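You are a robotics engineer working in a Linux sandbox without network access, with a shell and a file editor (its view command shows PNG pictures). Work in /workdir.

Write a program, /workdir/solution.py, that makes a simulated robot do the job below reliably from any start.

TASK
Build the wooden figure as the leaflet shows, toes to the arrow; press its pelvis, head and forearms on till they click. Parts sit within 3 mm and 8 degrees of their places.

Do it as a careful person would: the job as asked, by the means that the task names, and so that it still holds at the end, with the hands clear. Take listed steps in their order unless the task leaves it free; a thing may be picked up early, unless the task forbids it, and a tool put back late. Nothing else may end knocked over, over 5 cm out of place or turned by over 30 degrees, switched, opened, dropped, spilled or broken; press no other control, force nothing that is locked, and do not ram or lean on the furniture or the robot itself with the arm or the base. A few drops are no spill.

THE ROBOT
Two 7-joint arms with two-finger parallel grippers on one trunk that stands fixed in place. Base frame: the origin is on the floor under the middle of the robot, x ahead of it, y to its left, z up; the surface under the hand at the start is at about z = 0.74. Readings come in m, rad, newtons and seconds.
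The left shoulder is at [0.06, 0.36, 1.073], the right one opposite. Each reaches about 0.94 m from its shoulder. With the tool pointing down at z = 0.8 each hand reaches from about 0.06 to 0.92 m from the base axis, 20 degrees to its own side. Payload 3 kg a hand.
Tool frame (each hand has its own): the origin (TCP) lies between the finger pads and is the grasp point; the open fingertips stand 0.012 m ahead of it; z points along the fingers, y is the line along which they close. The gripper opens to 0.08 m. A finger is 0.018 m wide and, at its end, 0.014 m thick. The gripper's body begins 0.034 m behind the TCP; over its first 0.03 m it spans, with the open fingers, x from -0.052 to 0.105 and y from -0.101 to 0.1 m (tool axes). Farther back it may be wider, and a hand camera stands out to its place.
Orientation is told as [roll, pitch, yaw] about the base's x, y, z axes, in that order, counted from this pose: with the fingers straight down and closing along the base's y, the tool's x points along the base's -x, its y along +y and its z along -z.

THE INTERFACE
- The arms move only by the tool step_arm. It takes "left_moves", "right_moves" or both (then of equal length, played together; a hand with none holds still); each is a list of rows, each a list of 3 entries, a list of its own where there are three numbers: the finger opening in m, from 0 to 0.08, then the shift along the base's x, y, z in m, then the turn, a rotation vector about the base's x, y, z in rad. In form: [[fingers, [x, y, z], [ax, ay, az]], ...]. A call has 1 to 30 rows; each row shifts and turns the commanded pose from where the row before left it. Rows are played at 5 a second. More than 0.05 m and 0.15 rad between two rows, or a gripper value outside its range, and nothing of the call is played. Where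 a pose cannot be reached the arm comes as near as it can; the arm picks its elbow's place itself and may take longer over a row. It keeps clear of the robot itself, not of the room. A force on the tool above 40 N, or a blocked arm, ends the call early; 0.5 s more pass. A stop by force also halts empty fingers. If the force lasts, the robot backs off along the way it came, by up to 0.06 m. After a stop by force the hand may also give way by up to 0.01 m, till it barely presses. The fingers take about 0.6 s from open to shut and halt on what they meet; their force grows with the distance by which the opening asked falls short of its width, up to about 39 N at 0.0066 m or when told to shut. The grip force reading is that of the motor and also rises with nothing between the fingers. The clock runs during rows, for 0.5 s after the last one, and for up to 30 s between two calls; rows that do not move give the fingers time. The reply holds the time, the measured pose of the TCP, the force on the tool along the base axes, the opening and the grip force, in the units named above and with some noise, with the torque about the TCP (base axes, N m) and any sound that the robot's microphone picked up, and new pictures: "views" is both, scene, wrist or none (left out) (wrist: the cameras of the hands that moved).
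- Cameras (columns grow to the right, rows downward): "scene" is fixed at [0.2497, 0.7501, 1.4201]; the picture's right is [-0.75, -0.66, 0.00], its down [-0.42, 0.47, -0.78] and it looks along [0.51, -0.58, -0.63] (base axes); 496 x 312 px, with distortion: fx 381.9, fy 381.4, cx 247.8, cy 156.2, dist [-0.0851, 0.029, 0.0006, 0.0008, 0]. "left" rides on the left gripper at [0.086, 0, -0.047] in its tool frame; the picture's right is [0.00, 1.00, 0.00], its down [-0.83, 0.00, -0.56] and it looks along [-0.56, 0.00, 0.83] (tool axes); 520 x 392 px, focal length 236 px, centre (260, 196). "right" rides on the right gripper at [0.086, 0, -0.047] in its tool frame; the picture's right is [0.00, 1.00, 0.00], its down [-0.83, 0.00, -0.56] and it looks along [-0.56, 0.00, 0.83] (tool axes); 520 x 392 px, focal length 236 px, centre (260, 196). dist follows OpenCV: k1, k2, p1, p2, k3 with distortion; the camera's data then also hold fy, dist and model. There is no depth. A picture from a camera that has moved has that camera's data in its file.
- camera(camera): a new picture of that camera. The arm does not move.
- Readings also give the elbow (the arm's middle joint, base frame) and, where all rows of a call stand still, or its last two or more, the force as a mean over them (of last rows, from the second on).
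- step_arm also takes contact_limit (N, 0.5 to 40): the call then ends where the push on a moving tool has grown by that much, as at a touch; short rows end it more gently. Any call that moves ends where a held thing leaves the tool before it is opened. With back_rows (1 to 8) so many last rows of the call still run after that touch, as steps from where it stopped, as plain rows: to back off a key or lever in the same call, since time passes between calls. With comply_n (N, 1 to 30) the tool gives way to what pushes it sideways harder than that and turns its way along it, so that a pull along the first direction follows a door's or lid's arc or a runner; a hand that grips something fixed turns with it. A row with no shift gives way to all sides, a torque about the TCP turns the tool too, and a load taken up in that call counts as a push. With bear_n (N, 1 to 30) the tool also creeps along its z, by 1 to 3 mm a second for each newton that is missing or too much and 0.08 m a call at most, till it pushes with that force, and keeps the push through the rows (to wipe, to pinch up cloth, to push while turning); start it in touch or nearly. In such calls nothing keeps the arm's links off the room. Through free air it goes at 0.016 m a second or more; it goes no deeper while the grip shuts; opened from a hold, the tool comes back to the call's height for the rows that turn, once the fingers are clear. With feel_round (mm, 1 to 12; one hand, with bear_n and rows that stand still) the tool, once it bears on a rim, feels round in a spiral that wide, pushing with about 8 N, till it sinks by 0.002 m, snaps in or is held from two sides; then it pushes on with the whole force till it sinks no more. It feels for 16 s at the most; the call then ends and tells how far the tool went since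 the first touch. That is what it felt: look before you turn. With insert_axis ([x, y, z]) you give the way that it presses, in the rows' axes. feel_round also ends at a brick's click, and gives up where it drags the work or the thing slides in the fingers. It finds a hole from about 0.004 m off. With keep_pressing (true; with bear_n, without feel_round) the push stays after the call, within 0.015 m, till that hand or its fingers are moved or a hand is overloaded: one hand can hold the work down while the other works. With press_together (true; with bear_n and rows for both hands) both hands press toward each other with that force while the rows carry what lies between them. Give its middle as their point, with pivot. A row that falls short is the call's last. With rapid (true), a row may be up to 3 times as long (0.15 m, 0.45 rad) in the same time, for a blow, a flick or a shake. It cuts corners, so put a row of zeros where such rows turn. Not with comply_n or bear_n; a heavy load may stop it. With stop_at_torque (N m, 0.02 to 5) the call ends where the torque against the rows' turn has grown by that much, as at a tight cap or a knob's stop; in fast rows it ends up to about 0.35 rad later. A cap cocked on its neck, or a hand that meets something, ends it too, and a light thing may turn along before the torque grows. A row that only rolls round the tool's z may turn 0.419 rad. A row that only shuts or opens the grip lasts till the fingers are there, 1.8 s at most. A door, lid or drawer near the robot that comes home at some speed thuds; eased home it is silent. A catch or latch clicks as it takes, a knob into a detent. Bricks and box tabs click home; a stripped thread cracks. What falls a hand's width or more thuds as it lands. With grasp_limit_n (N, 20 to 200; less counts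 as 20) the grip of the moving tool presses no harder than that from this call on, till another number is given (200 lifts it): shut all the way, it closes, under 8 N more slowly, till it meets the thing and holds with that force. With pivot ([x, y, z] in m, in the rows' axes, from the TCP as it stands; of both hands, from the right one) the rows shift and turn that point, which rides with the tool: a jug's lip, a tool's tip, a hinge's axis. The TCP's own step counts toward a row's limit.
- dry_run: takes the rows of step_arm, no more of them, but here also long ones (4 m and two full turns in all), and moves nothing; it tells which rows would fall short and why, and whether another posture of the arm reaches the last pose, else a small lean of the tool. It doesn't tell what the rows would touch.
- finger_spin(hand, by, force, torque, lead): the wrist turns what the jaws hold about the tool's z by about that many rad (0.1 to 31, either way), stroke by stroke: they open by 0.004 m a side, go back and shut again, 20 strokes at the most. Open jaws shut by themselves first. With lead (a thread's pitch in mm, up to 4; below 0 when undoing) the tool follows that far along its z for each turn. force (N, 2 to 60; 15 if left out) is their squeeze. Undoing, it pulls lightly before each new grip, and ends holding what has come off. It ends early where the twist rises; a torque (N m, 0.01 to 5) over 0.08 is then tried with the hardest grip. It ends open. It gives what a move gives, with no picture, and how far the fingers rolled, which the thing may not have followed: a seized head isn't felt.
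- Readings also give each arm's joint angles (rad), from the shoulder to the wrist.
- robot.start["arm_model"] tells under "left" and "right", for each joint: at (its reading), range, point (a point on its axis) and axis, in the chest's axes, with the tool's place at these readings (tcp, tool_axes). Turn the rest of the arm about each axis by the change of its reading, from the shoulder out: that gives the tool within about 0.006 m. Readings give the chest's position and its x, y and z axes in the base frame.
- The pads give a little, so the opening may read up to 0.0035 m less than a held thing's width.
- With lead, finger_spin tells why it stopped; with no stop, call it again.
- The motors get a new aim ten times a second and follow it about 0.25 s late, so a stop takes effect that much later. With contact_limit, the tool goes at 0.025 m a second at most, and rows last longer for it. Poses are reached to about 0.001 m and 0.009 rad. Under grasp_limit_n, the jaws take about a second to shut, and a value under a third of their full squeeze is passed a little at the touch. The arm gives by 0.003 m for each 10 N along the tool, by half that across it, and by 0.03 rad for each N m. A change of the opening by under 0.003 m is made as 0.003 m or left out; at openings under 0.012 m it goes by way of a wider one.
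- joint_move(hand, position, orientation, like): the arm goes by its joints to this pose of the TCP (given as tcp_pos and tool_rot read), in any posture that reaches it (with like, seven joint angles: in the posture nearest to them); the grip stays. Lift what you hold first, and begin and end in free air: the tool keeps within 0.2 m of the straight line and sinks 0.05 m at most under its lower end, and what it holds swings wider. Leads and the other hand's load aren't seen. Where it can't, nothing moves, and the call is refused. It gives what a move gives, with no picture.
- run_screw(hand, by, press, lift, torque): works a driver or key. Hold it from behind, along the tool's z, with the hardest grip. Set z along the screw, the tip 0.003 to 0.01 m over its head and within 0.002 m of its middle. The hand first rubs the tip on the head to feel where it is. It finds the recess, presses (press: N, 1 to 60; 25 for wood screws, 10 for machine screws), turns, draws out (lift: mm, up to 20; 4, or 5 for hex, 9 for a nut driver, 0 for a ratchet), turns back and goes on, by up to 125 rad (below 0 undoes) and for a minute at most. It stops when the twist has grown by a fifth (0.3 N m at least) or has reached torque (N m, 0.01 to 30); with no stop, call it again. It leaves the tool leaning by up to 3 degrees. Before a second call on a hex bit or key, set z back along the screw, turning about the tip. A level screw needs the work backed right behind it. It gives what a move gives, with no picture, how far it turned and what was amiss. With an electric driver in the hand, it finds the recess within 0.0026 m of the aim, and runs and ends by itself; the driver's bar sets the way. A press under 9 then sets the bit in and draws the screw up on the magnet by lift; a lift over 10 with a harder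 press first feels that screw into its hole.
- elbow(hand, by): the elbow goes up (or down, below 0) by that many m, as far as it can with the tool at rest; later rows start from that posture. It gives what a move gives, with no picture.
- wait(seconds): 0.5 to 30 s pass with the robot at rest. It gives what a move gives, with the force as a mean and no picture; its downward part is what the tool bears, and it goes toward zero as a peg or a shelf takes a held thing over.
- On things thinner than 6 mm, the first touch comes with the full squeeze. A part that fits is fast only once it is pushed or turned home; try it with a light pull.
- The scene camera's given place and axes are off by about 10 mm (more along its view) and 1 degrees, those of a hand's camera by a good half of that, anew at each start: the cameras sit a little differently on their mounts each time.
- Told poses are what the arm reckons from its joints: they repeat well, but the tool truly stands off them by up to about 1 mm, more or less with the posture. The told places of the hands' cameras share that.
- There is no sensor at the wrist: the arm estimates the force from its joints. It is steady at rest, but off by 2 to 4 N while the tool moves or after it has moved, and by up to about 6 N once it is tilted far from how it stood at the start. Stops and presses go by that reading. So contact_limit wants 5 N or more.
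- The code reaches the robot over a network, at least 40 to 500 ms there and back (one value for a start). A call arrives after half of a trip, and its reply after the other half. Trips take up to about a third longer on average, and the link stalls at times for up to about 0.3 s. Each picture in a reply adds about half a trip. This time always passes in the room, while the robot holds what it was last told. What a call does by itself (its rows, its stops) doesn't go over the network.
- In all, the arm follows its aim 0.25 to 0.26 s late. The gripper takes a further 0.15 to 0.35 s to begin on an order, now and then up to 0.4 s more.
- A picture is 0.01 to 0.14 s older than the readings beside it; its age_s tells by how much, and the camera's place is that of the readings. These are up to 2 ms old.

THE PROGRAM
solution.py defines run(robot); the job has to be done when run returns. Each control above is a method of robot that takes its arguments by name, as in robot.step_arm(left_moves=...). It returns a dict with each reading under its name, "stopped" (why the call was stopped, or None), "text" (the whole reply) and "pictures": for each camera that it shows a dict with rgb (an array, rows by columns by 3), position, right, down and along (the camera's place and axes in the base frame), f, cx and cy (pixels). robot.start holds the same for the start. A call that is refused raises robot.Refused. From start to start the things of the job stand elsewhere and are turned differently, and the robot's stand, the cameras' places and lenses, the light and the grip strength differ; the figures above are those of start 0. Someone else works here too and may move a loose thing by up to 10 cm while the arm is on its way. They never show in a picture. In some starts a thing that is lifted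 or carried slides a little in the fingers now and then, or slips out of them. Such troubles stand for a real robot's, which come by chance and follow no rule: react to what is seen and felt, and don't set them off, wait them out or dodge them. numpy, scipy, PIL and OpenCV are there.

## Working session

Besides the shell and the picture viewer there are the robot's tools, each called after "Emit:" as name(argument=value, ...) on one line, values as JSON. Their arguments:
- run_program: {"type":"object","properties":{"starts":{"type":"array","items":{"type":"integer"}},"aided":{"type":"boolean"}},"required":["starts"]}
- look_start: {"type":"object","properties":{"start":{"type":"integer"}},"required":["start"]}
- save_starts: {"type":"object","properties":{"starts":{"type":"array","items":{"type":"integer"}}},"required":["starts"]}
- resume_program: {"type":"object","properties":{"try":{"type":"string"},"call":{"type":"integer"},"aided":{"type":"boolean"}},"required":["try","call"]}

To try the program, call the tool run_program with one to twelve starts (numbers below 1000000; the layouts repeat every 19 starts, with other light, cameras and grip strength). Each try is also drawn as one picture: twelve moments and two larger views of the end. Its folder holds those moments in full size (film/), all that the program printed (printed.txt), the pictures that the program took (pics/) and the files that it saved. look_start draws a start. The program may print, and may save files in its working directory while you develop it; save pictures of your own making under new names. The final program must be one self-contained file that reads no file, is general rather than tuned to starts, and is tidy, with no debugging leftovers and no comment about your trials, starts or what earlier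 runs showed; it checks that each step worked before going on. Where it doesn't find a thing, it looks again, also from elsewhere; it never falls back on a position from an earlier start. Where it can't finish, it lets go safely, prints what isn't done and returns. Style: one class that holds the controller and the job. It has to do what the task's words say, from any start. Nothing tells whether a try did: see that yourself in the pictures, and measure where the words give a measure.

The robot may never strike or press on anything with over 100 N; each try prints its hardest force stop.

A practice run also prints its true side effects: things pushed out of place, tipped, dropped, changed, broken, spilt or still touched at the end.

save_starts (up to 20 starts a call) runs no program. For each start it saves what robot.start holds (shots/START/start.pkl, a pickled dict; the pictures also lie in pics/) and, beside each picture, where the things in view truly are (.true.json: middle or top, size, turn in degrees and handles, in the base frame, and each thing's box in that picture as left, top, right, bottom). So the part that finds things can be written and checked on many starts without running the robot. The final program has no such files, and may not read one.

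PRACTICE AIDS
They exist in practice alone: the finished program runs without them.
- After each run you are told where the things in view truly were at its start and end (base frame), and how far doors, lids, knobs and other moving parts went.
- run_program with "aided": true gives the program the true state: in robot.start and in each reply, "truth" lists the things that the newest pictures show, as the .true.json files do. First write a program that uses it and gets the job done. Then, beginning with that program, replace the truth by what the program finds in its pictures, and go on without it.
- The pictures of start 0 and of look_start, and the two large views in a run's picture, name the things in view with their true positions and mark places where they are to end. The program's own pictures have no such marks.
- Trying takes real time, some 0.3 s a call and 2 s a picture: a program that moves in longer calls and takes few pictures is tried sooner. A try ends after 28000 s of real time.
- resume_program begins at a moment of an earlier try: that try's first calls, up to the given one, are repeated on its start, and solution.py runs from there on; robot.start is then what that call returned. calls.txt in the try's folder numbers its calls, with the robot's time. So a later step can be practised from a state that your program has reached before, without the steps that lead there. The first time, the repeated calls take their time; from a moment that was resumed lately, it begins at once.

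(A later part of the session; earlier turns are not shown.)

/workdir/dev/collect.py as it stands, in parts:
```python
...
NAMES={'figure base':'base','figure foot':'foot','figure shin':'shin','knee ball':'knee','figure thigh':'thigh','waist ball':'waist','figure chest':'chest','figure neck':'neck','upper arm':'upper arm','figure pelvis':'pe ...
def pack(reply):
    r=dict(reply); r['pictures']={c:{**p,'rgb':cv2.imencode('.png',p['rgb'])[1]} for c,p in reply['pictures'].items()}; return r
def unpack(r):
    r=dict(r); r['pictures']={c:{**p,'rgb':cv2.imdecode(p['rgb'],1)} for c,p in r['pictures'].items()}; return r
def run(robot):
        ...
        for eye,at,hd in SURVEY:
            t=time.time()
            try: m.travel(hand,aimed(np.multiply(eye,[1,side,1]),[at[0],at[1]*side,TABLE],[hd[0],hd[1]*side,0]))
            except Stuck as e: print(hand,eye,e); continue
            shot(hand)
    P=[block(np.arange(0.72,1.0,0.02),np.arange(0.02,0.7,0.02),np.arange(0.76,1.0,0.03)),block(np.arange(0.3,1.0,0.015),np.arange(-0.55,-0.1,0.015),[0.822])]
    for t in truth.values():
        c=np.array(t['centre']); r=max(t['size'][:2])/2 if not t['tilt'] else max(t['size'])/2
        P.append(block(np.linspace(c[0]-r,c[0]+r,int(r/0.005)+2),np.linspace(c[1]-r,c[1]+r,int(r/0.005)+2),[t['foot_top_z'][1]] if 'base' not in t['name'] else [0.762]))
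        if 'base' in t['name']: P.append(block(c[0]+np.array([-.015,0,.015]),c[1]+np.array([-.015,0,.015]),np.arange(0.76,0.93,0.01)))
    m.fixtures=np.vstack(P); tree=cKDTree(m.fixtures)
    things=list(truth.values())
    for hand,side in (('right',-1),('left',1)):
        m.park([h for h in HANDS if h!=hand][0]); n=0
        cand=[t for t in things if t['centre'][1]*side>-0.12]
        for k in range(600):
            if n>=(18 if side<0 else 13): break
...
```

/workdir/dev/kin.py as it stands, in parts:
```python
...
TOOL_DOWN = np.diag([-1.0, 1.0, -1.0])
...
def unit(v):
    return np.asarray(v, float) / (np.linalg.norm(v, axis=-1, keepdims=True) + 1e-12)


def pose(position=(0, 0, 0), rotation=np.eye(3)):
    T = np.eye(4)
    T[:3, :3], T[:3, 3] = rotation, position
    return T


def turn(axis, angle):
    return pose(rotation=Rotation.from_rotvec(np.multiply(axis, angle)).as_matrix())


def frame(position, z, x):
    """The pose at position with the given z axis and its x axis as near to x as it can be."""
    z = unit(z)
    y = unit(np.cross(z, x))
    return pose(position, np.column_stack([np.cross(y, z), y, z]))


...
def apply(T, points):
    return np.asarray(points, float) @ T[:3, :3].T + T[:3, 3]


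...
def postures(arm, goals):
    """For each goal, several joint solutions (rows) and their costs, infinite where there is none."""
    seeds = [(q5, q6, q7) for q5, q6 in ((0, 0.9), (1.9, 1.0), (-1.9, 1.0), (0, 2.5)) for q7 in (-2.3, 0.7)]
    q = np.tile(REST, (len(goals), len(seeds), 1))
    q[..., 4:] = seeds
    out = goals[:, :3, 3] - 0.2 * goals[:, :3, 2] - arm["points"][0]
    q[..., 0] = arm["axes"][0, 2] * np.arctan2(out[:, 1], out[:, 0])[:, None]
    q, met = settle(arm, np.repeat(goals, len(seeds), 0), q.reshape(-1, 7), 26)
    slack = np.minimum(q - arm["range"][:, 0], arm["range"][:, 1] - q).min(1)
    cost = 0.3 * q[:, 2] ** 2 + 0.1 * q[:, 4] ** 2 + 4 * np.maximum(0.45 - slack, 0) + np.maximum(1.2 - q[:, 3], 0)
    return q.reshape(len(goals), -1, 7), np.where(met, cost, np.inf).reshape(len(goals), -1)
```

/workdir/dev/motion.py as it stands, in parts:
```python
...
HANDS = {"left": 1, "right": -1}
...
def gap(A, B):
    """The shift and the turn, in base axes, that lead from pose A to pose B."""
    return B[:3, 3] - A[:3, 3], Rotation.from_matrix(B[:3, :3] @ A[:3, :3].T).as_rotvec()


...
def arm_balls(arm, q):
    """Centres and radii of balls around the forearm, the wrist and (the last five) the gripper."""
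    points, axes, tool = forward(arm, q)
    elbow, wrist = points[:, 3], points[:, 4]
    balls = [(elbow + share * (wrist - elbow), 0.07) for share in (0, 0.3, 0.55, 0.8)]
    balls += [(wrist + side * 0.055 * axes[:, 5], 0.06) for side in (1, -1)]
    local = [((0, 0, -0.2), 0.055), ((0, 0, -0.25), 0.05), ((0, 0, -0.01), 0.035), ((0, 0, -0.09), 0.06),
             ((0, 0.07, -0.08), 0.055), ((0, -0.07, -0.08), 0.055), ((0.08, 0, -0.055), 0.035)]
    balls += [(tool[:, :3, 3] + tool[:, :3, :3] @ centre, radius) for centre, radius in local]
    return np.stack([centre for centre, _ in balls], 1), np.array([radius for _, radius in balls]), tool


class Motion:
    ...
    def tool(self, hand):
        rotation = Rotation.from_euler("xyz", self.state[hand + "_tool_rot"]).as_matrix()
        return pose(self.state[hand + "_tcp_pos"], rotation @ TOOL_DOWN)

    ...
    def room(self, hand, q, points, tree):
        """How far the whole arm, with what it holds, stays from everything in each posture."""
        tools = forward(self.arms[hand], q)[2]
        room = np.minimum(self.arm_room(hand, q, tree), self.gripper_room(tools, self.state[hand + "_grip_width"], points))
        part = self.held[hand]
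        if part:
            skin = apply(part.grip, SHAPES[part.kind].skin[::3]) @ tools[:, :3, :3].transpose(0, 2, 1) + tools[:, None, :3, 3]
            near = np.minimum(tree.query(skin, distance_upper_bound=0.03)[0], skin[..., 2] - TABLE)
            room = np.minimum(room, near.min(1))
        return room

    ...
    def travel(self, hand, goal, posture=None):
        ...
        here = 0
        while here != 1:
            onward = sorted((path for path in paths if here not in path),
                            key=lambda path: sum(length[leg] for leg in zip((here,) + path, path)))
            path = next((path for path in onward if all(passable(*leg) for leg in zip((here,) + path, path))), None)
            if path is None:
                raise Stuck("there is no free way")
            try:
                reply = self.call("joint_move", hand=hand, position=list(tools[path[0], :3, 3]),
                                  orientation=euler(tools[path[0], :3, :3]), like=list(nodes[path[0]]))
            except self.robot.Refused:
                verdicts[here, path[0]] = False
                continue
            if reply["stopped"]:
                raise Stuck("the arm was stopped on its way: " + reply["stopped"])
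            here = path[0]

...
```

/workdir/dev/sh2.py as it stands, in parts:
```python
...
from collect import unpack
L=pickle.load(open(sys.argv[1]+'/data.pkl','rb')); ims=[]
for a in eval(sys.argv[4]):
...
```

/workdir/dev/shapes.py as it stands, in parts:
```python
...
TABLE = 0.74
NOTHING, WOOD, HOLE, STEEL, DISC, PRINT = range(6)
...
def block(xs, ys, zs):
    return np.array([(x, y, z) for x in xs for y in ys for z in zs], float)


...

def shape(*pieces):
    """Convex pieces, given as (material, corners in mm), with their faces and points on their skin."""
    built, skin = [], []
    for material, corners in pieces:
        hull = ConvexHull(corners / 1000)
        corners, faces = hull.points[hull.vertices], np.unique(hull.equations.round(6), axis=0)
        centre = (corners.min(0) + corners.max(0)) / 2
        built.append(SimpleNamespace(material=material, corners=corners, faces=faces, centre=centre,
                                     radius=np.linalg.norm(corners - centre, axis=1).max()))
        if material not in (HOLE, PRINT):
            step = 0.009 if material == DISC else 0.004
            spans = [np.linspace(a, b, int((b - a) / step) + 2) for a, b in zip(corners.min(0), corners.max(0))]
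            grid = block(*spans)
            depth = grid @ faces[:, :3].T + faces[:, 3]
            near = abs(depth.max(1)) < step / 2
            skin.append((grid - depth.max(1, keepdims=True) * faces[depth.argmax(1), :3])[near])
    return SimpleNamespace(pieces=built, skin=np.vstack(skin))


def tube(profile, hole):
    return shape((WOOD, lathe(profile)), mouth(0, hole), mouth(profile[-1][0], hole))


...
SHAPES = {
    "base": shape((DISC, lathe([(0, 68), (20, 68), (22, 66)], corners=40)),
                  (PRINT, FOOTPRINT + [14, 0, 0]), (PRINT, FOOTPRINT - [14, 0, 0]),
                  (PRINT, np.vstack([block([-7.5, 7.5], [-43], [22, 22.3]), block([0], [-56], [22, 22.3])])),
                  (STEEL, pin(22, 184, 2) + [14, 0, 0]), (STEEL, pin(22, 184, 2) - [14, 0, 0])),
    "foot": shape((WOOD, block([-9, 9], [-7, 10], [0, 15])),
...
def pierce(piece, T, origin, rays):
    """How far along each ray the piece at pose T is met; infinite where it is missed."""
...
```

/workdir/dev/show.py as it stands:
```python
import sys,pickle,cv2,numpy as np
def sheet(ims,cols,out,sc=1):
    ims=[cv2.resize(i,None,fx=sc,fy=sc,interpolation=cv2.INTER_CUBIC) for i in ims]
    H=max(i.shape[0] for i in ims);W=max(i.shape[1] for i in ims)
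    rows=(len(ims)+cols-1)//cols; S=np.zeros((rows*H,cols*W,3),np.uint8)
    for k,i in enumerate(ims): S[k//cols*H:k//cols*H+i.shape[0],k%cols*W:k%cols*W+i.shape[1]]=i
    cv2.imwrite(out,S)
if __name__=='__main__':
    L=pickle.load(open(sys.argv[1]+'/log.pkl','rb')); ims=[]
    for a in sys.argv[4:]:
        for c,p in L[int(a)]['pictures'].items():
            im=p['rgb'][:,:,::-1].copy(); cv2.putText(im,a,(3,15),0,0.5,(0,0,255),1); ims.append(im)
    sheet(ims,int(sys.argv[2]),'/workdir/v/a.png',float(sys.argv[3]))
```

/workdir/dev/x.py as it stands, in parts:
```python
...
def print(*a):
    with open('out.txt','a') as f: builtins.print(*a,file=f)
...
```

```bash
cd /workdir
python3 - <<'E'
s=open('dev/motion.py').read()
s=s.replace("""for share in (0, 0.3, 0.55, 0.8)]
""","""for share in (0.3, 0.55, 0.8)]
    balls += [(elbow + side * 0.06 * axes[:, 3], 0.075) for side in (1, -1)]
""")
open('dev/motion.py','w').write(s)
s=open('dev/kin.py').read()
s=s.replace("cost = 0.3 * q[:, 2] ** 2","cost = 0.6 * q[:, 2] ** 2")
open('dev/kin.py','w').write(s)
E
cat > dev/vision.py <<'E'
from motion import *
import cv2
from scipy.optimize import least_squares

FINGER = 6


def told_camera(picture):
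    axes = np.column_stack([picture["right"], picture["down"], picture["along"]])
    return pose(picture["position"], Rotation.from_matrix(axes).as_matrix())


def nudged(T, change):
    """A pose shifted and turned in its own axes."""
    return T @ pose(change[:3], Rotation.from_rotvec(change[3:6]).as_matrix())


def project(view, points):
    """Pixel places and depths of points."""
    local = (points - view.T[:3, 3]) @ view.T[:3, :3]
    return local[..., :2] / np.maximum(local[..., 2:], 0.005) * view.f + view.centre, local[..., 2]


def rays_of(view, pixels):
    return np.column_stack([(pixels - view.centre) / view.f, np.ones(len(pixels))]) @ view.T[:3, :3].T


def on_level(view, pixels, z):
    rays = rays_of(view, pixels)
    return view.T[:3, 3] + rays * ((z - view.T[2, 3]) / rays[:, 2:])


def sample(image, pixels):
    pixels = pixels.astype(np.float32)
    return cv2.remap(image, pixels[..., 0], pixels[..., 1], cv2.INTER_LINEAR)


def in_picture(view, pixels, border=2):
    return ((pixels > border) & (pixels < 2 * view.centre - border)).all(-1)


def colours(rgb):
    """Masks of the table's wood, the boards' blue and pale paper or wall."""
    red, green, blue = np.moveaxis(cv2.GaussianBlur(rgb.astype(np.float32), (0, 0), 1.2) + 1, 2, 0)
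    table = (blue < 0.55 * red) & (green > 0.5 * red) & (green < 0.95 * red) & (red > 25)
    board = (red < 0.75 * blue) & (blue > 25)
    return table, board, ~table & ~board & (green > 55) & (blue > 0.7 * red)


def table_matches(views, search):
    """Pixel pairs of the same spots of table grain in pairs of views."""
    cell, half = 0.001, 18
    middle = np.median([on_level(view, view.centre[None], TABLE)[0] for view in views], 0)
    steps = np.arange(-300, 300) * cell
    grid = block(middle[0] + steps, middle[1] + steps, [TABLE]).reshape(600, 600, 3)
    grains, masks, matches = [], [], []
    for view in views:
        pixels, depth = project(view, grid)
        grain = sample(np.log(view.rgb[..., :2].mean(2, dtype=np.float32) + 10), pixels)
        mask = sample(colours(view.rgb)[0].astype(np.uint8), pixels)
        mask *= (depth > 0) & (np.linalg.norm(grid - view.T[:3, 3], axis=2) < 0.52)
        grains.append((cv2.GaussianBlur(grain, (0, 0), 0.8) - cv2.GaussianBlur(grain, (0, 0), 4)) * cv2.erode(mask, np.ones((5, 5))))
        masks.append(mask.astype(np.float32))
    reach = half + search
    for i, j in itertools.combinations(range(len(views)), 2):
        shared, found = cv2.blur(masks[i] * masks[j], (2 * half + 1,) * 2) > 0.93, []
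        for r, c in itertools.product(range(reach, 600 - reach, 30), repeat=2):
            if not shared[r, c]:
                continue
            score = cv2.matchTemplate(grains[j][r - reach:r + reach + 1, c - reach:c + reach + 1],
                                      grains[i][r - half:r + half + 1, c - half:c + half + 1], cv2.TM_CCOEFF_NORMED)
            _, best, _, (b, a) = cv2.minMaxLoc(score)
            if best < 0.5 or min(a, b) < 1 or max(a, b) >= 2 * search:
                continue
            s = score[a - 1:a + 2, b - 1:b + 2]
            mixed = (s[2, 2] + s[0, 0] - s[0, 2] - s[2, 0]) / 4
            curve = [[s[0, 1] + s[2, 1] - 2 * best, mixed], [mixed, s[1, 0] + s[1, 2] - 2 * best]]
            if np.linalg.det(curve) > 1e-5:
                fine = np.linalg.solve(curve, [(s[0, 1] - s[2, 1]) / 2, (s[1, 0] - s[1, 2]) / 2])
                if abs(fine).max() <= 1:
                    found.append((grid[r, c], grid[r, c] + cell * np.append(fine + [a - search, b - search], 0)))
        if found:
            here, there = np.swapaxes(found, 0, 1)
            matches.append((views[i], project(views[i], here)[0], views[j], project(views[j], there)[0]))
    return matches


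def calibrate(views):
    """The error of a hand camera's mount, from the table's grain in several views; and the misfit that is left."""
    error = np.zeros(7)

    def misfit(error):
        for view in views:
            view.T = nudged(view.told, error)
        level = TABLE + error[6]
        apart = [(on_level(a, here, level) - on_level(b, there, level))[:, :2].ravel() for a, here, b, there in matches]
        return 1000 * np.concatenate(apart + [np.full(30, 0.3 * error[6])])

    for search, scales in ((24, (5, 1.5, 0.5)), (6, (0.4,)), (3, (0.3,))):
        matches = table_matches(views, search)
        for scale in scales:
            error = least_squares(misfit, error, loss="cauchy", f_scale=scale, x_scale=0.001).x
        left = misfit(error)[:-30]
    return error[:6], np.median(abs(left)) / 1000 if len(left) > 200 else np.inf


def finger_pieces(opening):
    """The fingers as they hide things from their own camera, a little enlarged."""
    pieces = []
    for side, w in itertools.product((1, -1), [opening * 500]):
        pad = block([-10.5, 10.5], [side * (w - 1), side * (w + 15)], [-10, 13])
        stem = np.vstack([block([-10.5, 10.5], [side * (w + 4), side * (w + 16)], [-8]),
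                          block([-13, 13], [side * (w + 10), side * (w + 30)], [-36])])
        pieces += [convex(FINGER, pad), convex(FINGER, stem)]
    return pieces


def cast(view, pixels, bodies):
    """The material met first at each pixel and the number of its body; bodies are (pieces, pose)."""
    rays, eye = rays_of(view, pixels), view.T[:3, 3]
    nearest, material, owner = np.full(len(rays), np.inf), np.zeros(len(rays), int), np.full(len(rays), -1)
    axis = unit(rays.mean(0))
    spread = np.arccos((unit(rays) @ axis).min().clip(-1, 1))
    for number, (pieces, T) in enumerate(bodies):
        for piece in pieces:
            to_centre = apply(T, piece.centre) - eye
            distance = np.linalg.norm(to_centre)
            if np.arccos(np.clip(to_centre @ axis / distance, -1, 1)) < spread + np.arcsin(min(piece.radius / distance, 1)):
                depth = pierce(piece, T, eye, rays)
                first = depth < nearest
                nearest[first], material[first], owner[first] = depth[first], piece.material, number
    return material, owner


def outline(view, pieces, T, others):
    """Points (in the body's frame) on the visible outlines of a body, with their normals in the picture and materials."""
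    points, normals, materials = [], [], []
    for piece in pieces:
        pixels, depth = project(view, apply(T, piece.corners))
        if depth.min() < 0.012:
            continue
        order = cv2.convexHull(pixels.astype(np.float32), returnPoints=False)[:, 0]
        order = np.append(order, order[0])
        edges = np.diff(pixels[order], axis=0)
        run = np.append(0, np.cumsum(np.linalg.norm(edges, axis=1)))
        count = int(np.clip(run[-1] / (1.5 if piece.material == HOLE else 3), 8, 120))
        places = (np.arange(count) + 0.5) * run[-1] / count
        which = np.searchsorted(run, places) - 1
        share = ((places - run[which]) / (run[which + 1] - run[which]))[:, None]
        points.append(piece.corners[order[which]] * (1 - share) + piece.corners[order[which + 1]] * share)
        normals.append(unit(edges[which, ::-1] * [1, -1]))
        materials.append(np.full(count, piece.material))
    if not points:
        return np.zeros((0, 3)), np.zeros((0, 2)), np.zeros(0, int)
    points, normals, materials = np.vstack(points), np.vstack(normals), np.concatenate(materials)
    pixels = project(view, apply(T, points))[0]
    met, owner = cast(view, np.vstack([pixels - 0.4 * normals, pixels + 1.5 * normals]),
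                      [(pieces, T), (view.fingers, view.tool)] + others)
    inside, outside = met.reshape(2, -1)
    keep = (inside == materials) & (owner[:len(points)] == 0) & (outside != materials) & (outside != FINGER)
    keep &= in_picture(view, pixels) & ~((materials == WOOD) & (outside == HOLE))
    return points[keep], normals[keep], materials[keep]


def find_edges(view, pixels, normals, materials, reach):
    """How far along each normal its material ends in the picture, and how clearly."""
    offsets = np.arange(-np.ceil(reach) - 2, np.ceil(reach) + 2.1, 0.5)
    lines = pixels[:, None] + offsets[:, None] * normals[:, None]
    profile = np.zeros(lines.shape[:2], np.float32)
    for material in np.unique(materials):
        chosen = materials == material
        profile[chosen] = sample(view.maps[material], lines[chosen]) / 255
    fall, places = np.maximum(-np.diff(profile), 0), offsets[1:] - 0.25
    smooth = cv2.blur(fall, (5, 1))
    peak = places[(smooth * np.exp(-(places / reach) ** 2)).argmax(1)]
    fall = fall * (abs(places - peak[:, None]) < 2.1)
    clarity = fall.sum(1)
    return (fall * places).sum(1) / (clarity + 1e-6), clarity * (clarity > 0.2)


def fit(kind, T, views, others, slack, turn_slack, axes=np.eye(3), search=0.005, riding=False):
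    """Move a body from pose T till its outlines lie on those in the views.

    slack and turn_slack tell how far it may be off along and about the given axes. A riding body's pose is told
    in the tool's frame. Gives the pose, the share of the outline that was found, and the outline's length.
    """
    pieces, start = SHAPES[kind].pieces, T
    middle = pieces[0].centre
    spread = np.concatenate([np.broadcast_to(slack, 3), np.broadcast_to(turn_slack, 3)])
    both = np.kron(np.eye(2), axes)
    prior = both @ np.diag(spread ** -2.0) @ both.T
    share = count = 0
    for width in (search, search, max(0.5 * search, 0.0015), 0.0015, 0.001):
        seen = []
        for view in views:
            carrier = view.tool if riding else np.eye(4)
            points, normals, materials = outline(view, pieces, carrier @ T, others)
            if len(points):
                pixels, depth = project(view, apply(carrier @ T, points))
                reach = np.clip(width * view.f / depth.mean(), 2.0, 25.0)
                offset, clarity = find_edges(view, pixels, normals, materials, reach)
                seen.append((view, carrier, points, normals, (pixels * normals).sum(1) + offset, clarity, reach))
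        if not seen:
            return T, 0.0, 0
        for _ in range(3):
            centre = apply(T, middle)
            moved = np.concatenate([centre - apply(start, middle), gap(start, T)[1]])
            H, g, found = prior.copy(), -prior @ moved, []
            for view, carrier, points, normals, edge, clarity, reach in seen:
                placed = apply(T, points)
                pixels, depth = project(view, apply(carrier, placed))
                slope = np.column_stack([normals * view.f, -((pixels - view.centre) * normals).sum(1)]) / depth[:, None]
                slope = slope @ view.T[:3, :3].T @ carrier[:3, :3]
                J = np.hstack([slope, np.cross(placed - centre, slope)])
                error = edge - (pixels * normals).sum(1)
                weight = clarity ** 2 / (1 + (error / (0.45 * reach)) ** 2) / 1.2 ** 2
                H, g = H + J.T @ (J * weight[:, None]), g + J.T @ (weight * error)
                found.append((clarity > 0) & (abs(error) < 1.0 + 0.0005 * view.f / depth))
            change = np.linalg.solve(H, g)
            T = pose(centre + change[:3]) @ turn(change[3:], 1) @ pose(-centre) @ T
        found = np.concatenate(found)
        share, count = found.mean(), len(found)
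    return T, share, count
E
python3 - <<'E'
s=open('dev/shapes.py').read()
a=s.index('def shape(*pieces):'); b=s.index('def tube(')
s=s[:a]+'''def convex(material, corners):
    """A convex piece from points in mm."""
    hull = ConvexHull(corners / 1000)
    corners = hull.points[hull.vertices]
    centre = (corners.min(0) + corners.max(0)) / 2
    return SimpleNamespace(material=material, corners=corners, faces=np.unique(hull.equations.round(6), axis=0),
                           centre=centre, radius=np.linalg.norm(corners - centre, axis=1).max())


def skin_of(piece, step):
    """Points spread over a piece's surface."""
    grid = block(*[np.linspace(a, b, int((b - a) / step) + 2) for a, b in zip(piece.corners.min(0), piece.corners.max(0))])
    depth = grid @ piece.faces[:, :3].T + piece.faces[:, 3]
    return (grid - depth.max(1, keepdims=True) * piece.faces[depth.argmax(1), :3])[abs(depth.max(1)) < step / 2]


def shape(*pieces):
    pieces = [convex(*piece) for piece in pieces]
    skin = [skin_of(piece, 0.008 if piece.material == DISC else 0.004) for piece in pieces if piece.material not in (HOLE, PRINT)]
    return SimpleNamespace(pieces=pieces, skin=np.vstack(skin))


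'''+s[b:]
open('dev/shapes.py','w').write(s)
E
cat > dev/data.py <<'E'
from vision import *
from collect import unpack,NAMES
import pickle,glob,os,sys,time
np.set_printoptions(precision=2,suppress=True,linewidth=200)
def mkview(r,hand,err=np.zeros(6)):
    p=r['pictures'][hand]; told=told_camera(p)
    return SimpleNamespace(hand=hand,rgb=p['rgb'],told=told,T=nudged(told,err),f=p['f'],centre=np.array([p['cx'],p['cy']])-0.5,
        tool=pose(r[hand+'_tcp_pos'],Rotation.from_euler('xyz',r[hand+'_tool_rot']).as_matrix()@TOOL_DOWN),fingers=finger_pieces(r[hand+'_grip_width']))
def load(d):
    """views (survey flagged) and truth of a collection run"""
    old=not os.path.exists(d+'/data.pkl')
    L=pickle.load(open(d+('/log.pkl' if old else '/data.pkl'),'rb'))
    if not old: L=[unpack(r) for r in L]
    V=[mkview(r,h) for r in L[1:] for h in r['pictures']]
    ns=16 if old else 12 if '009_' in d else 14 if '010_' in d else 16
    for i,v in enumerate(V): v.survey=i<ns
    cf=d+'/cal.pkl'
    if not os.path.exists(cf):
        t=time.time(); c={h:calibrate([v for v in V if v.survey and v.hand==h]) for h in HANDS}; pickle.dump(c,open(cf,'wb'))
        print(d,round(time.time()-t,1),*[f'{c[h][0]*1000} {c[h][1]*1000:.2f}' for h in HANDS])
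    c=pickle.load(open(cf,'rb'))
    for v in V: v.T=nudged(v.told,c[v.hand][0])
    truth={}
    for r in L:
        for t in r.get('truth',[]):
            k=next((k for k in truth if k[0]==t['name'] and np.linalg.norm(np.subtract(k[1],t['centre']))<0.004),(t['name'],tuple(t['centre']))); truth[k]=t
    return V,list(truth.values())
NAMES['figure forearm']='forearm'
def truth_pose(t):
    k=NAMES[t['name']]; R=turn(Z,np.radians(t['yaw'])); c=np.array(t['centre'])
    z=TABLE+(0.008 if t['foot_top_z'][0]>0.744 else 0)
    T=pose([c[0],c[1],z])@R
    if k=='foot': T=T@pose([0,0.0125,0])
    return k,T
RUNS=sorted(glob.glob('/workdir/runs/006_*')+glob.glob('/workdir/runs/009_*')+glob.glob('/workdir/runs/010_*'))
COL=np.array([[0,0,0],[0,255,0],[255,0,0],[0,255,255],[255,0,255],[0,0,255],[255,255,0]])
def overlay(v,bodies,sc=3,box=None):
    im=v.rgb; x0,y0,x1,y1=box or (0,0,520,392)
    im=cv2.resize(im[y0:y1,x0:x1],None,fx=sc,fy=sc,interpolation=cv2.INTER_CUBIC)
    for i,(k,T) in enumerate(bodies):
        p,n,m=outline(v,SHAPES[k].pieces,T,[(SHAPES[a].pieces,b) for j,(a,b) in enumerate(bodies) if j!=i])
        for uv,mm in zip(project(v,apply(T,p))[0],m):
            u=((uv-[x0,y0]+0.5)*sc).astype(int); cv2.rectangle(im,tuple(u-1),tuple(u),tuple(int(c) for c in COL[mm]),-1)
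    return im[...,::-1]
if __name__=='__main__':
    for d in RUNS: load(d)
E
python3 dev/data.py; cat > dev/t3.py <<'E'
from data import *
from show import sheet
V,tr=load('/workdir/runs/010_start44')
B=[truth_pose(t) for t in tr if t['tilt']<5]
sheet([overlay(V[i],B,2) for i in (3,20,35,40)],2,'v/a.png')
E
python3 dev/t3.py
```

```text
/workdir/runs/006_start19 4.0 [-0.06 -1.94 12.75  7.04  6.94 -5.14] 0.29 [-0.99  0.92  2.09 -1.41 -0.84 -4.97] 0.17
/workdir/runs/006_start20 3.8 [ 6.07 -0.23 -6.55  1.15  2.88  1.34] 0.24 [  1.22  -1.1  -10.41  -3.04  -6.35  -2.74] 0.20
/workdir/runs/006_start21 3.7 [-4.64  3.56  0.81 -4.76 -5.31  8.81] 0.22 [ 2.79  3.18  0.78 -7.13 -6.38  2.26] 0.21
/workdir/runs/006_start23 3.5 [ 6.75 -1.64 -0.31  8.34 -6.07 -4.51] 0.21 [-0.88 -1.3   1.19  2.78 -1.22 12.08] 0.27
/workdir/runs/006_start24 3.6 [ -1.53  -3.38   0.22   1.31 -14.77  -2.96] 0.16 [ 0.24 -3.63  0.55  0.83  4.21  2.72] 0.21
/workdir/runs/006_start27 3.8 [ 1.36 -3.29 -1.54  2.79 -0.1  -9.95] 0.16 [  3.91  -0.36  -0.17  -3.56 -10.72   0.79] 0.26
/workdir/runs/006_start29 3.8 [-5.03 -5.88 -6.05  8.44  8.67  3.93] 0.22 [-1.36 -1.56 -6.05 -1.88  3.25  1.67] 0.14
/workdir/runs/006_start32 4.3 [-1.6   2.5   4.52 -0.02  2.64 -0.2 ] 0.16 [ 1.02 -1.26 -0.3   8.69 11.76  3.67] 0.18
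/workdir/runs/006_start34 3.9 [-0.27  7.21 -2.33 12.91 -3.14  0.9 ] 0.20 [ 1.29  2.72 -8.11  6.47 -0.62  5.72] 0.25
/workdir/runs/006_start35 3.8 [ -1.8   -5.78 -15.53  -1.13  -2.91   4.73] 0.19 [-3.8   1.43  3.71  7.   -2.8   3.37] 0.25
/workdir/runs/009_start38 2.5 [ 2.83  1.6  -6.67 -8.12  4.6  -3.31] 0.15 [-4.62  0.69  7.85  1.17  8.77  7.19] 0.14
/workdir/runs/010_start39 3.1 [-0.18  0.58 -5.52  3.94 -1.39 -3.18] 0.19 [  0.02  -3.46  -4.31   2.7   -6.76 -10.01] 0.14
/workdir/runs/010_start40 3.6 [ 7.98  3.09 -2.75  1.   -6.04 -3.31] 0.23 [ 2.47  1.9  -4.64 -0.4   2.87  2.51] 0.14
/workdir/runs/010_start41 3.1 [  5.3    2.99  17.45 -16.29  -4.73  -8.48] 0.17 [ 4.09  2.11  2.86 -9.86  6.2  -8.71] 0.19
/workdir/runs/010_start42 2.9 [-1.08  0.79  1.83 -1.61 -7.27 -9.56] 0.22 [ -2.38  -0.22  -3.87   3.01 -11.88  -3.82] 0.13
/workdir/runs/010_start43 3.0 [-1.6   2.3  -9.08 -6.75  2.79  3.12] 0.18 [1.46 3.3  8.01 0.42 4.01 1.6 ] 0.37
/workdir/runs/010_start44 3.3 [  4.96  -1.42   9.1   -5.84  -5.1  -11.8 ] 0.17 [-3.73 -1.91  4.52  5.54 -0.83  6.37] 0.14
/workdir/runs/010_start45 3.2 [ 0.57 -1.32  4.54 -1.49 -1.63  2.97] 0.20 [  1.17   2.06   7.79 -10.17   1.95 -14.58] 0.15
/workdir/runs/010_start46 3.6 [ 1.68  3.43 -3.01 -1.61  8.27  6.3 ] 0.15 [ -1.84   0.86  17.69 -11.33  -3.89   2.85] 0.20
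/workdir/runs/010_start47 3.3 [ 0.59  1.81  4.61  2.99 -3.03  5.18] 0.15 [ -1.35  -3.43  -7.2   -5.08   5.1  -14.17] 0.21
/workdir/runs/010_start48 3.4 [-3.05 -1.87 -4.37  6.06 -2.5  -5.17] 0.20 [ 2.93 -0.06 -0.78 12.5  -3.28 -3.03] 0.16Traceback (most recent call last):
  File "/workdir/dev/t3.py", line 4, in <module>
    B=[truth_pose(t) for t in tr if t['tilt']<5]
       ~~~~~~~~~~^^^
  File "/workdir/dev/data.py", line 30, in truth_pose
    k=NAMES[t['name']]; R=turn(Z,np.radians(t['yaw'])); c=np.array(t['centre'])
      ~~~~~^^^^^^^^^^^
KeyError: 'peg board'
```

View /workdir/v/a.png

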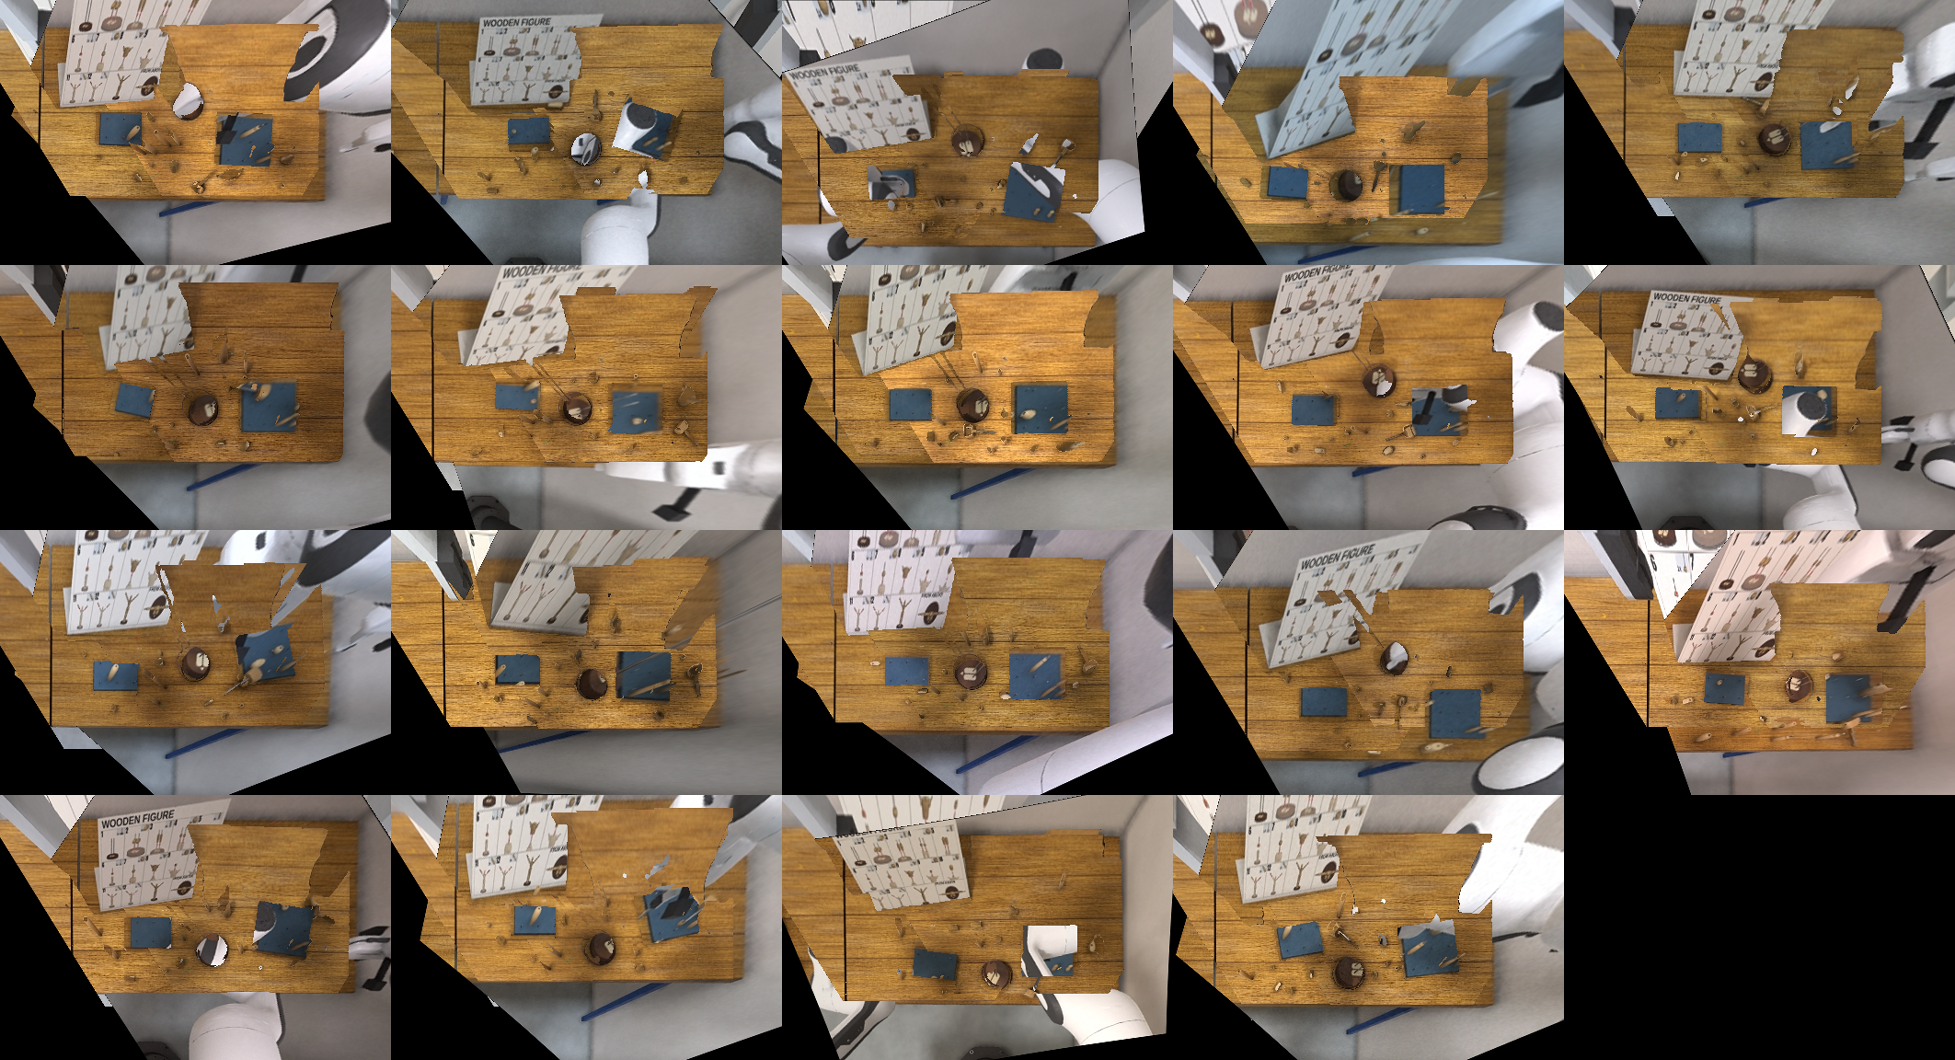

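```bash
cd /workdir; ls; ls dev; wc -l dev/*.py
```

```text
dev
geo.py
pics
runs
shots
solution.py
start0
v
__pycache__
c2.py
cal.py
cal0.pkl
cal5.pkl
cal6.pkl
collect.py
data.py
kin.py
m1.py
m2.py
m3.py
m4.py
motion.py
sh2.py
shapes.py
show.py
t1.py
t2.py
t3.py
vision.py
x.py
    9 dev/c2.py
   71 dev/cal.py
   47 dev/collect.py
   46 dev/data.py
   91 dev/kin.py
   22 dev/m1.py
   29 dev/m2.py
    7 dev/m3.py
   13 dev/m4.py
  215 dev/motion.py
    7 dev/sh2.py
  122 dev/shapes.py
   13 dev/show.py
   13 dev/t1.py
   17 dev/t2.py
    5 dev/t3.py
  223 dev/vision.py
   50 dev/x.py
 1000 total
```

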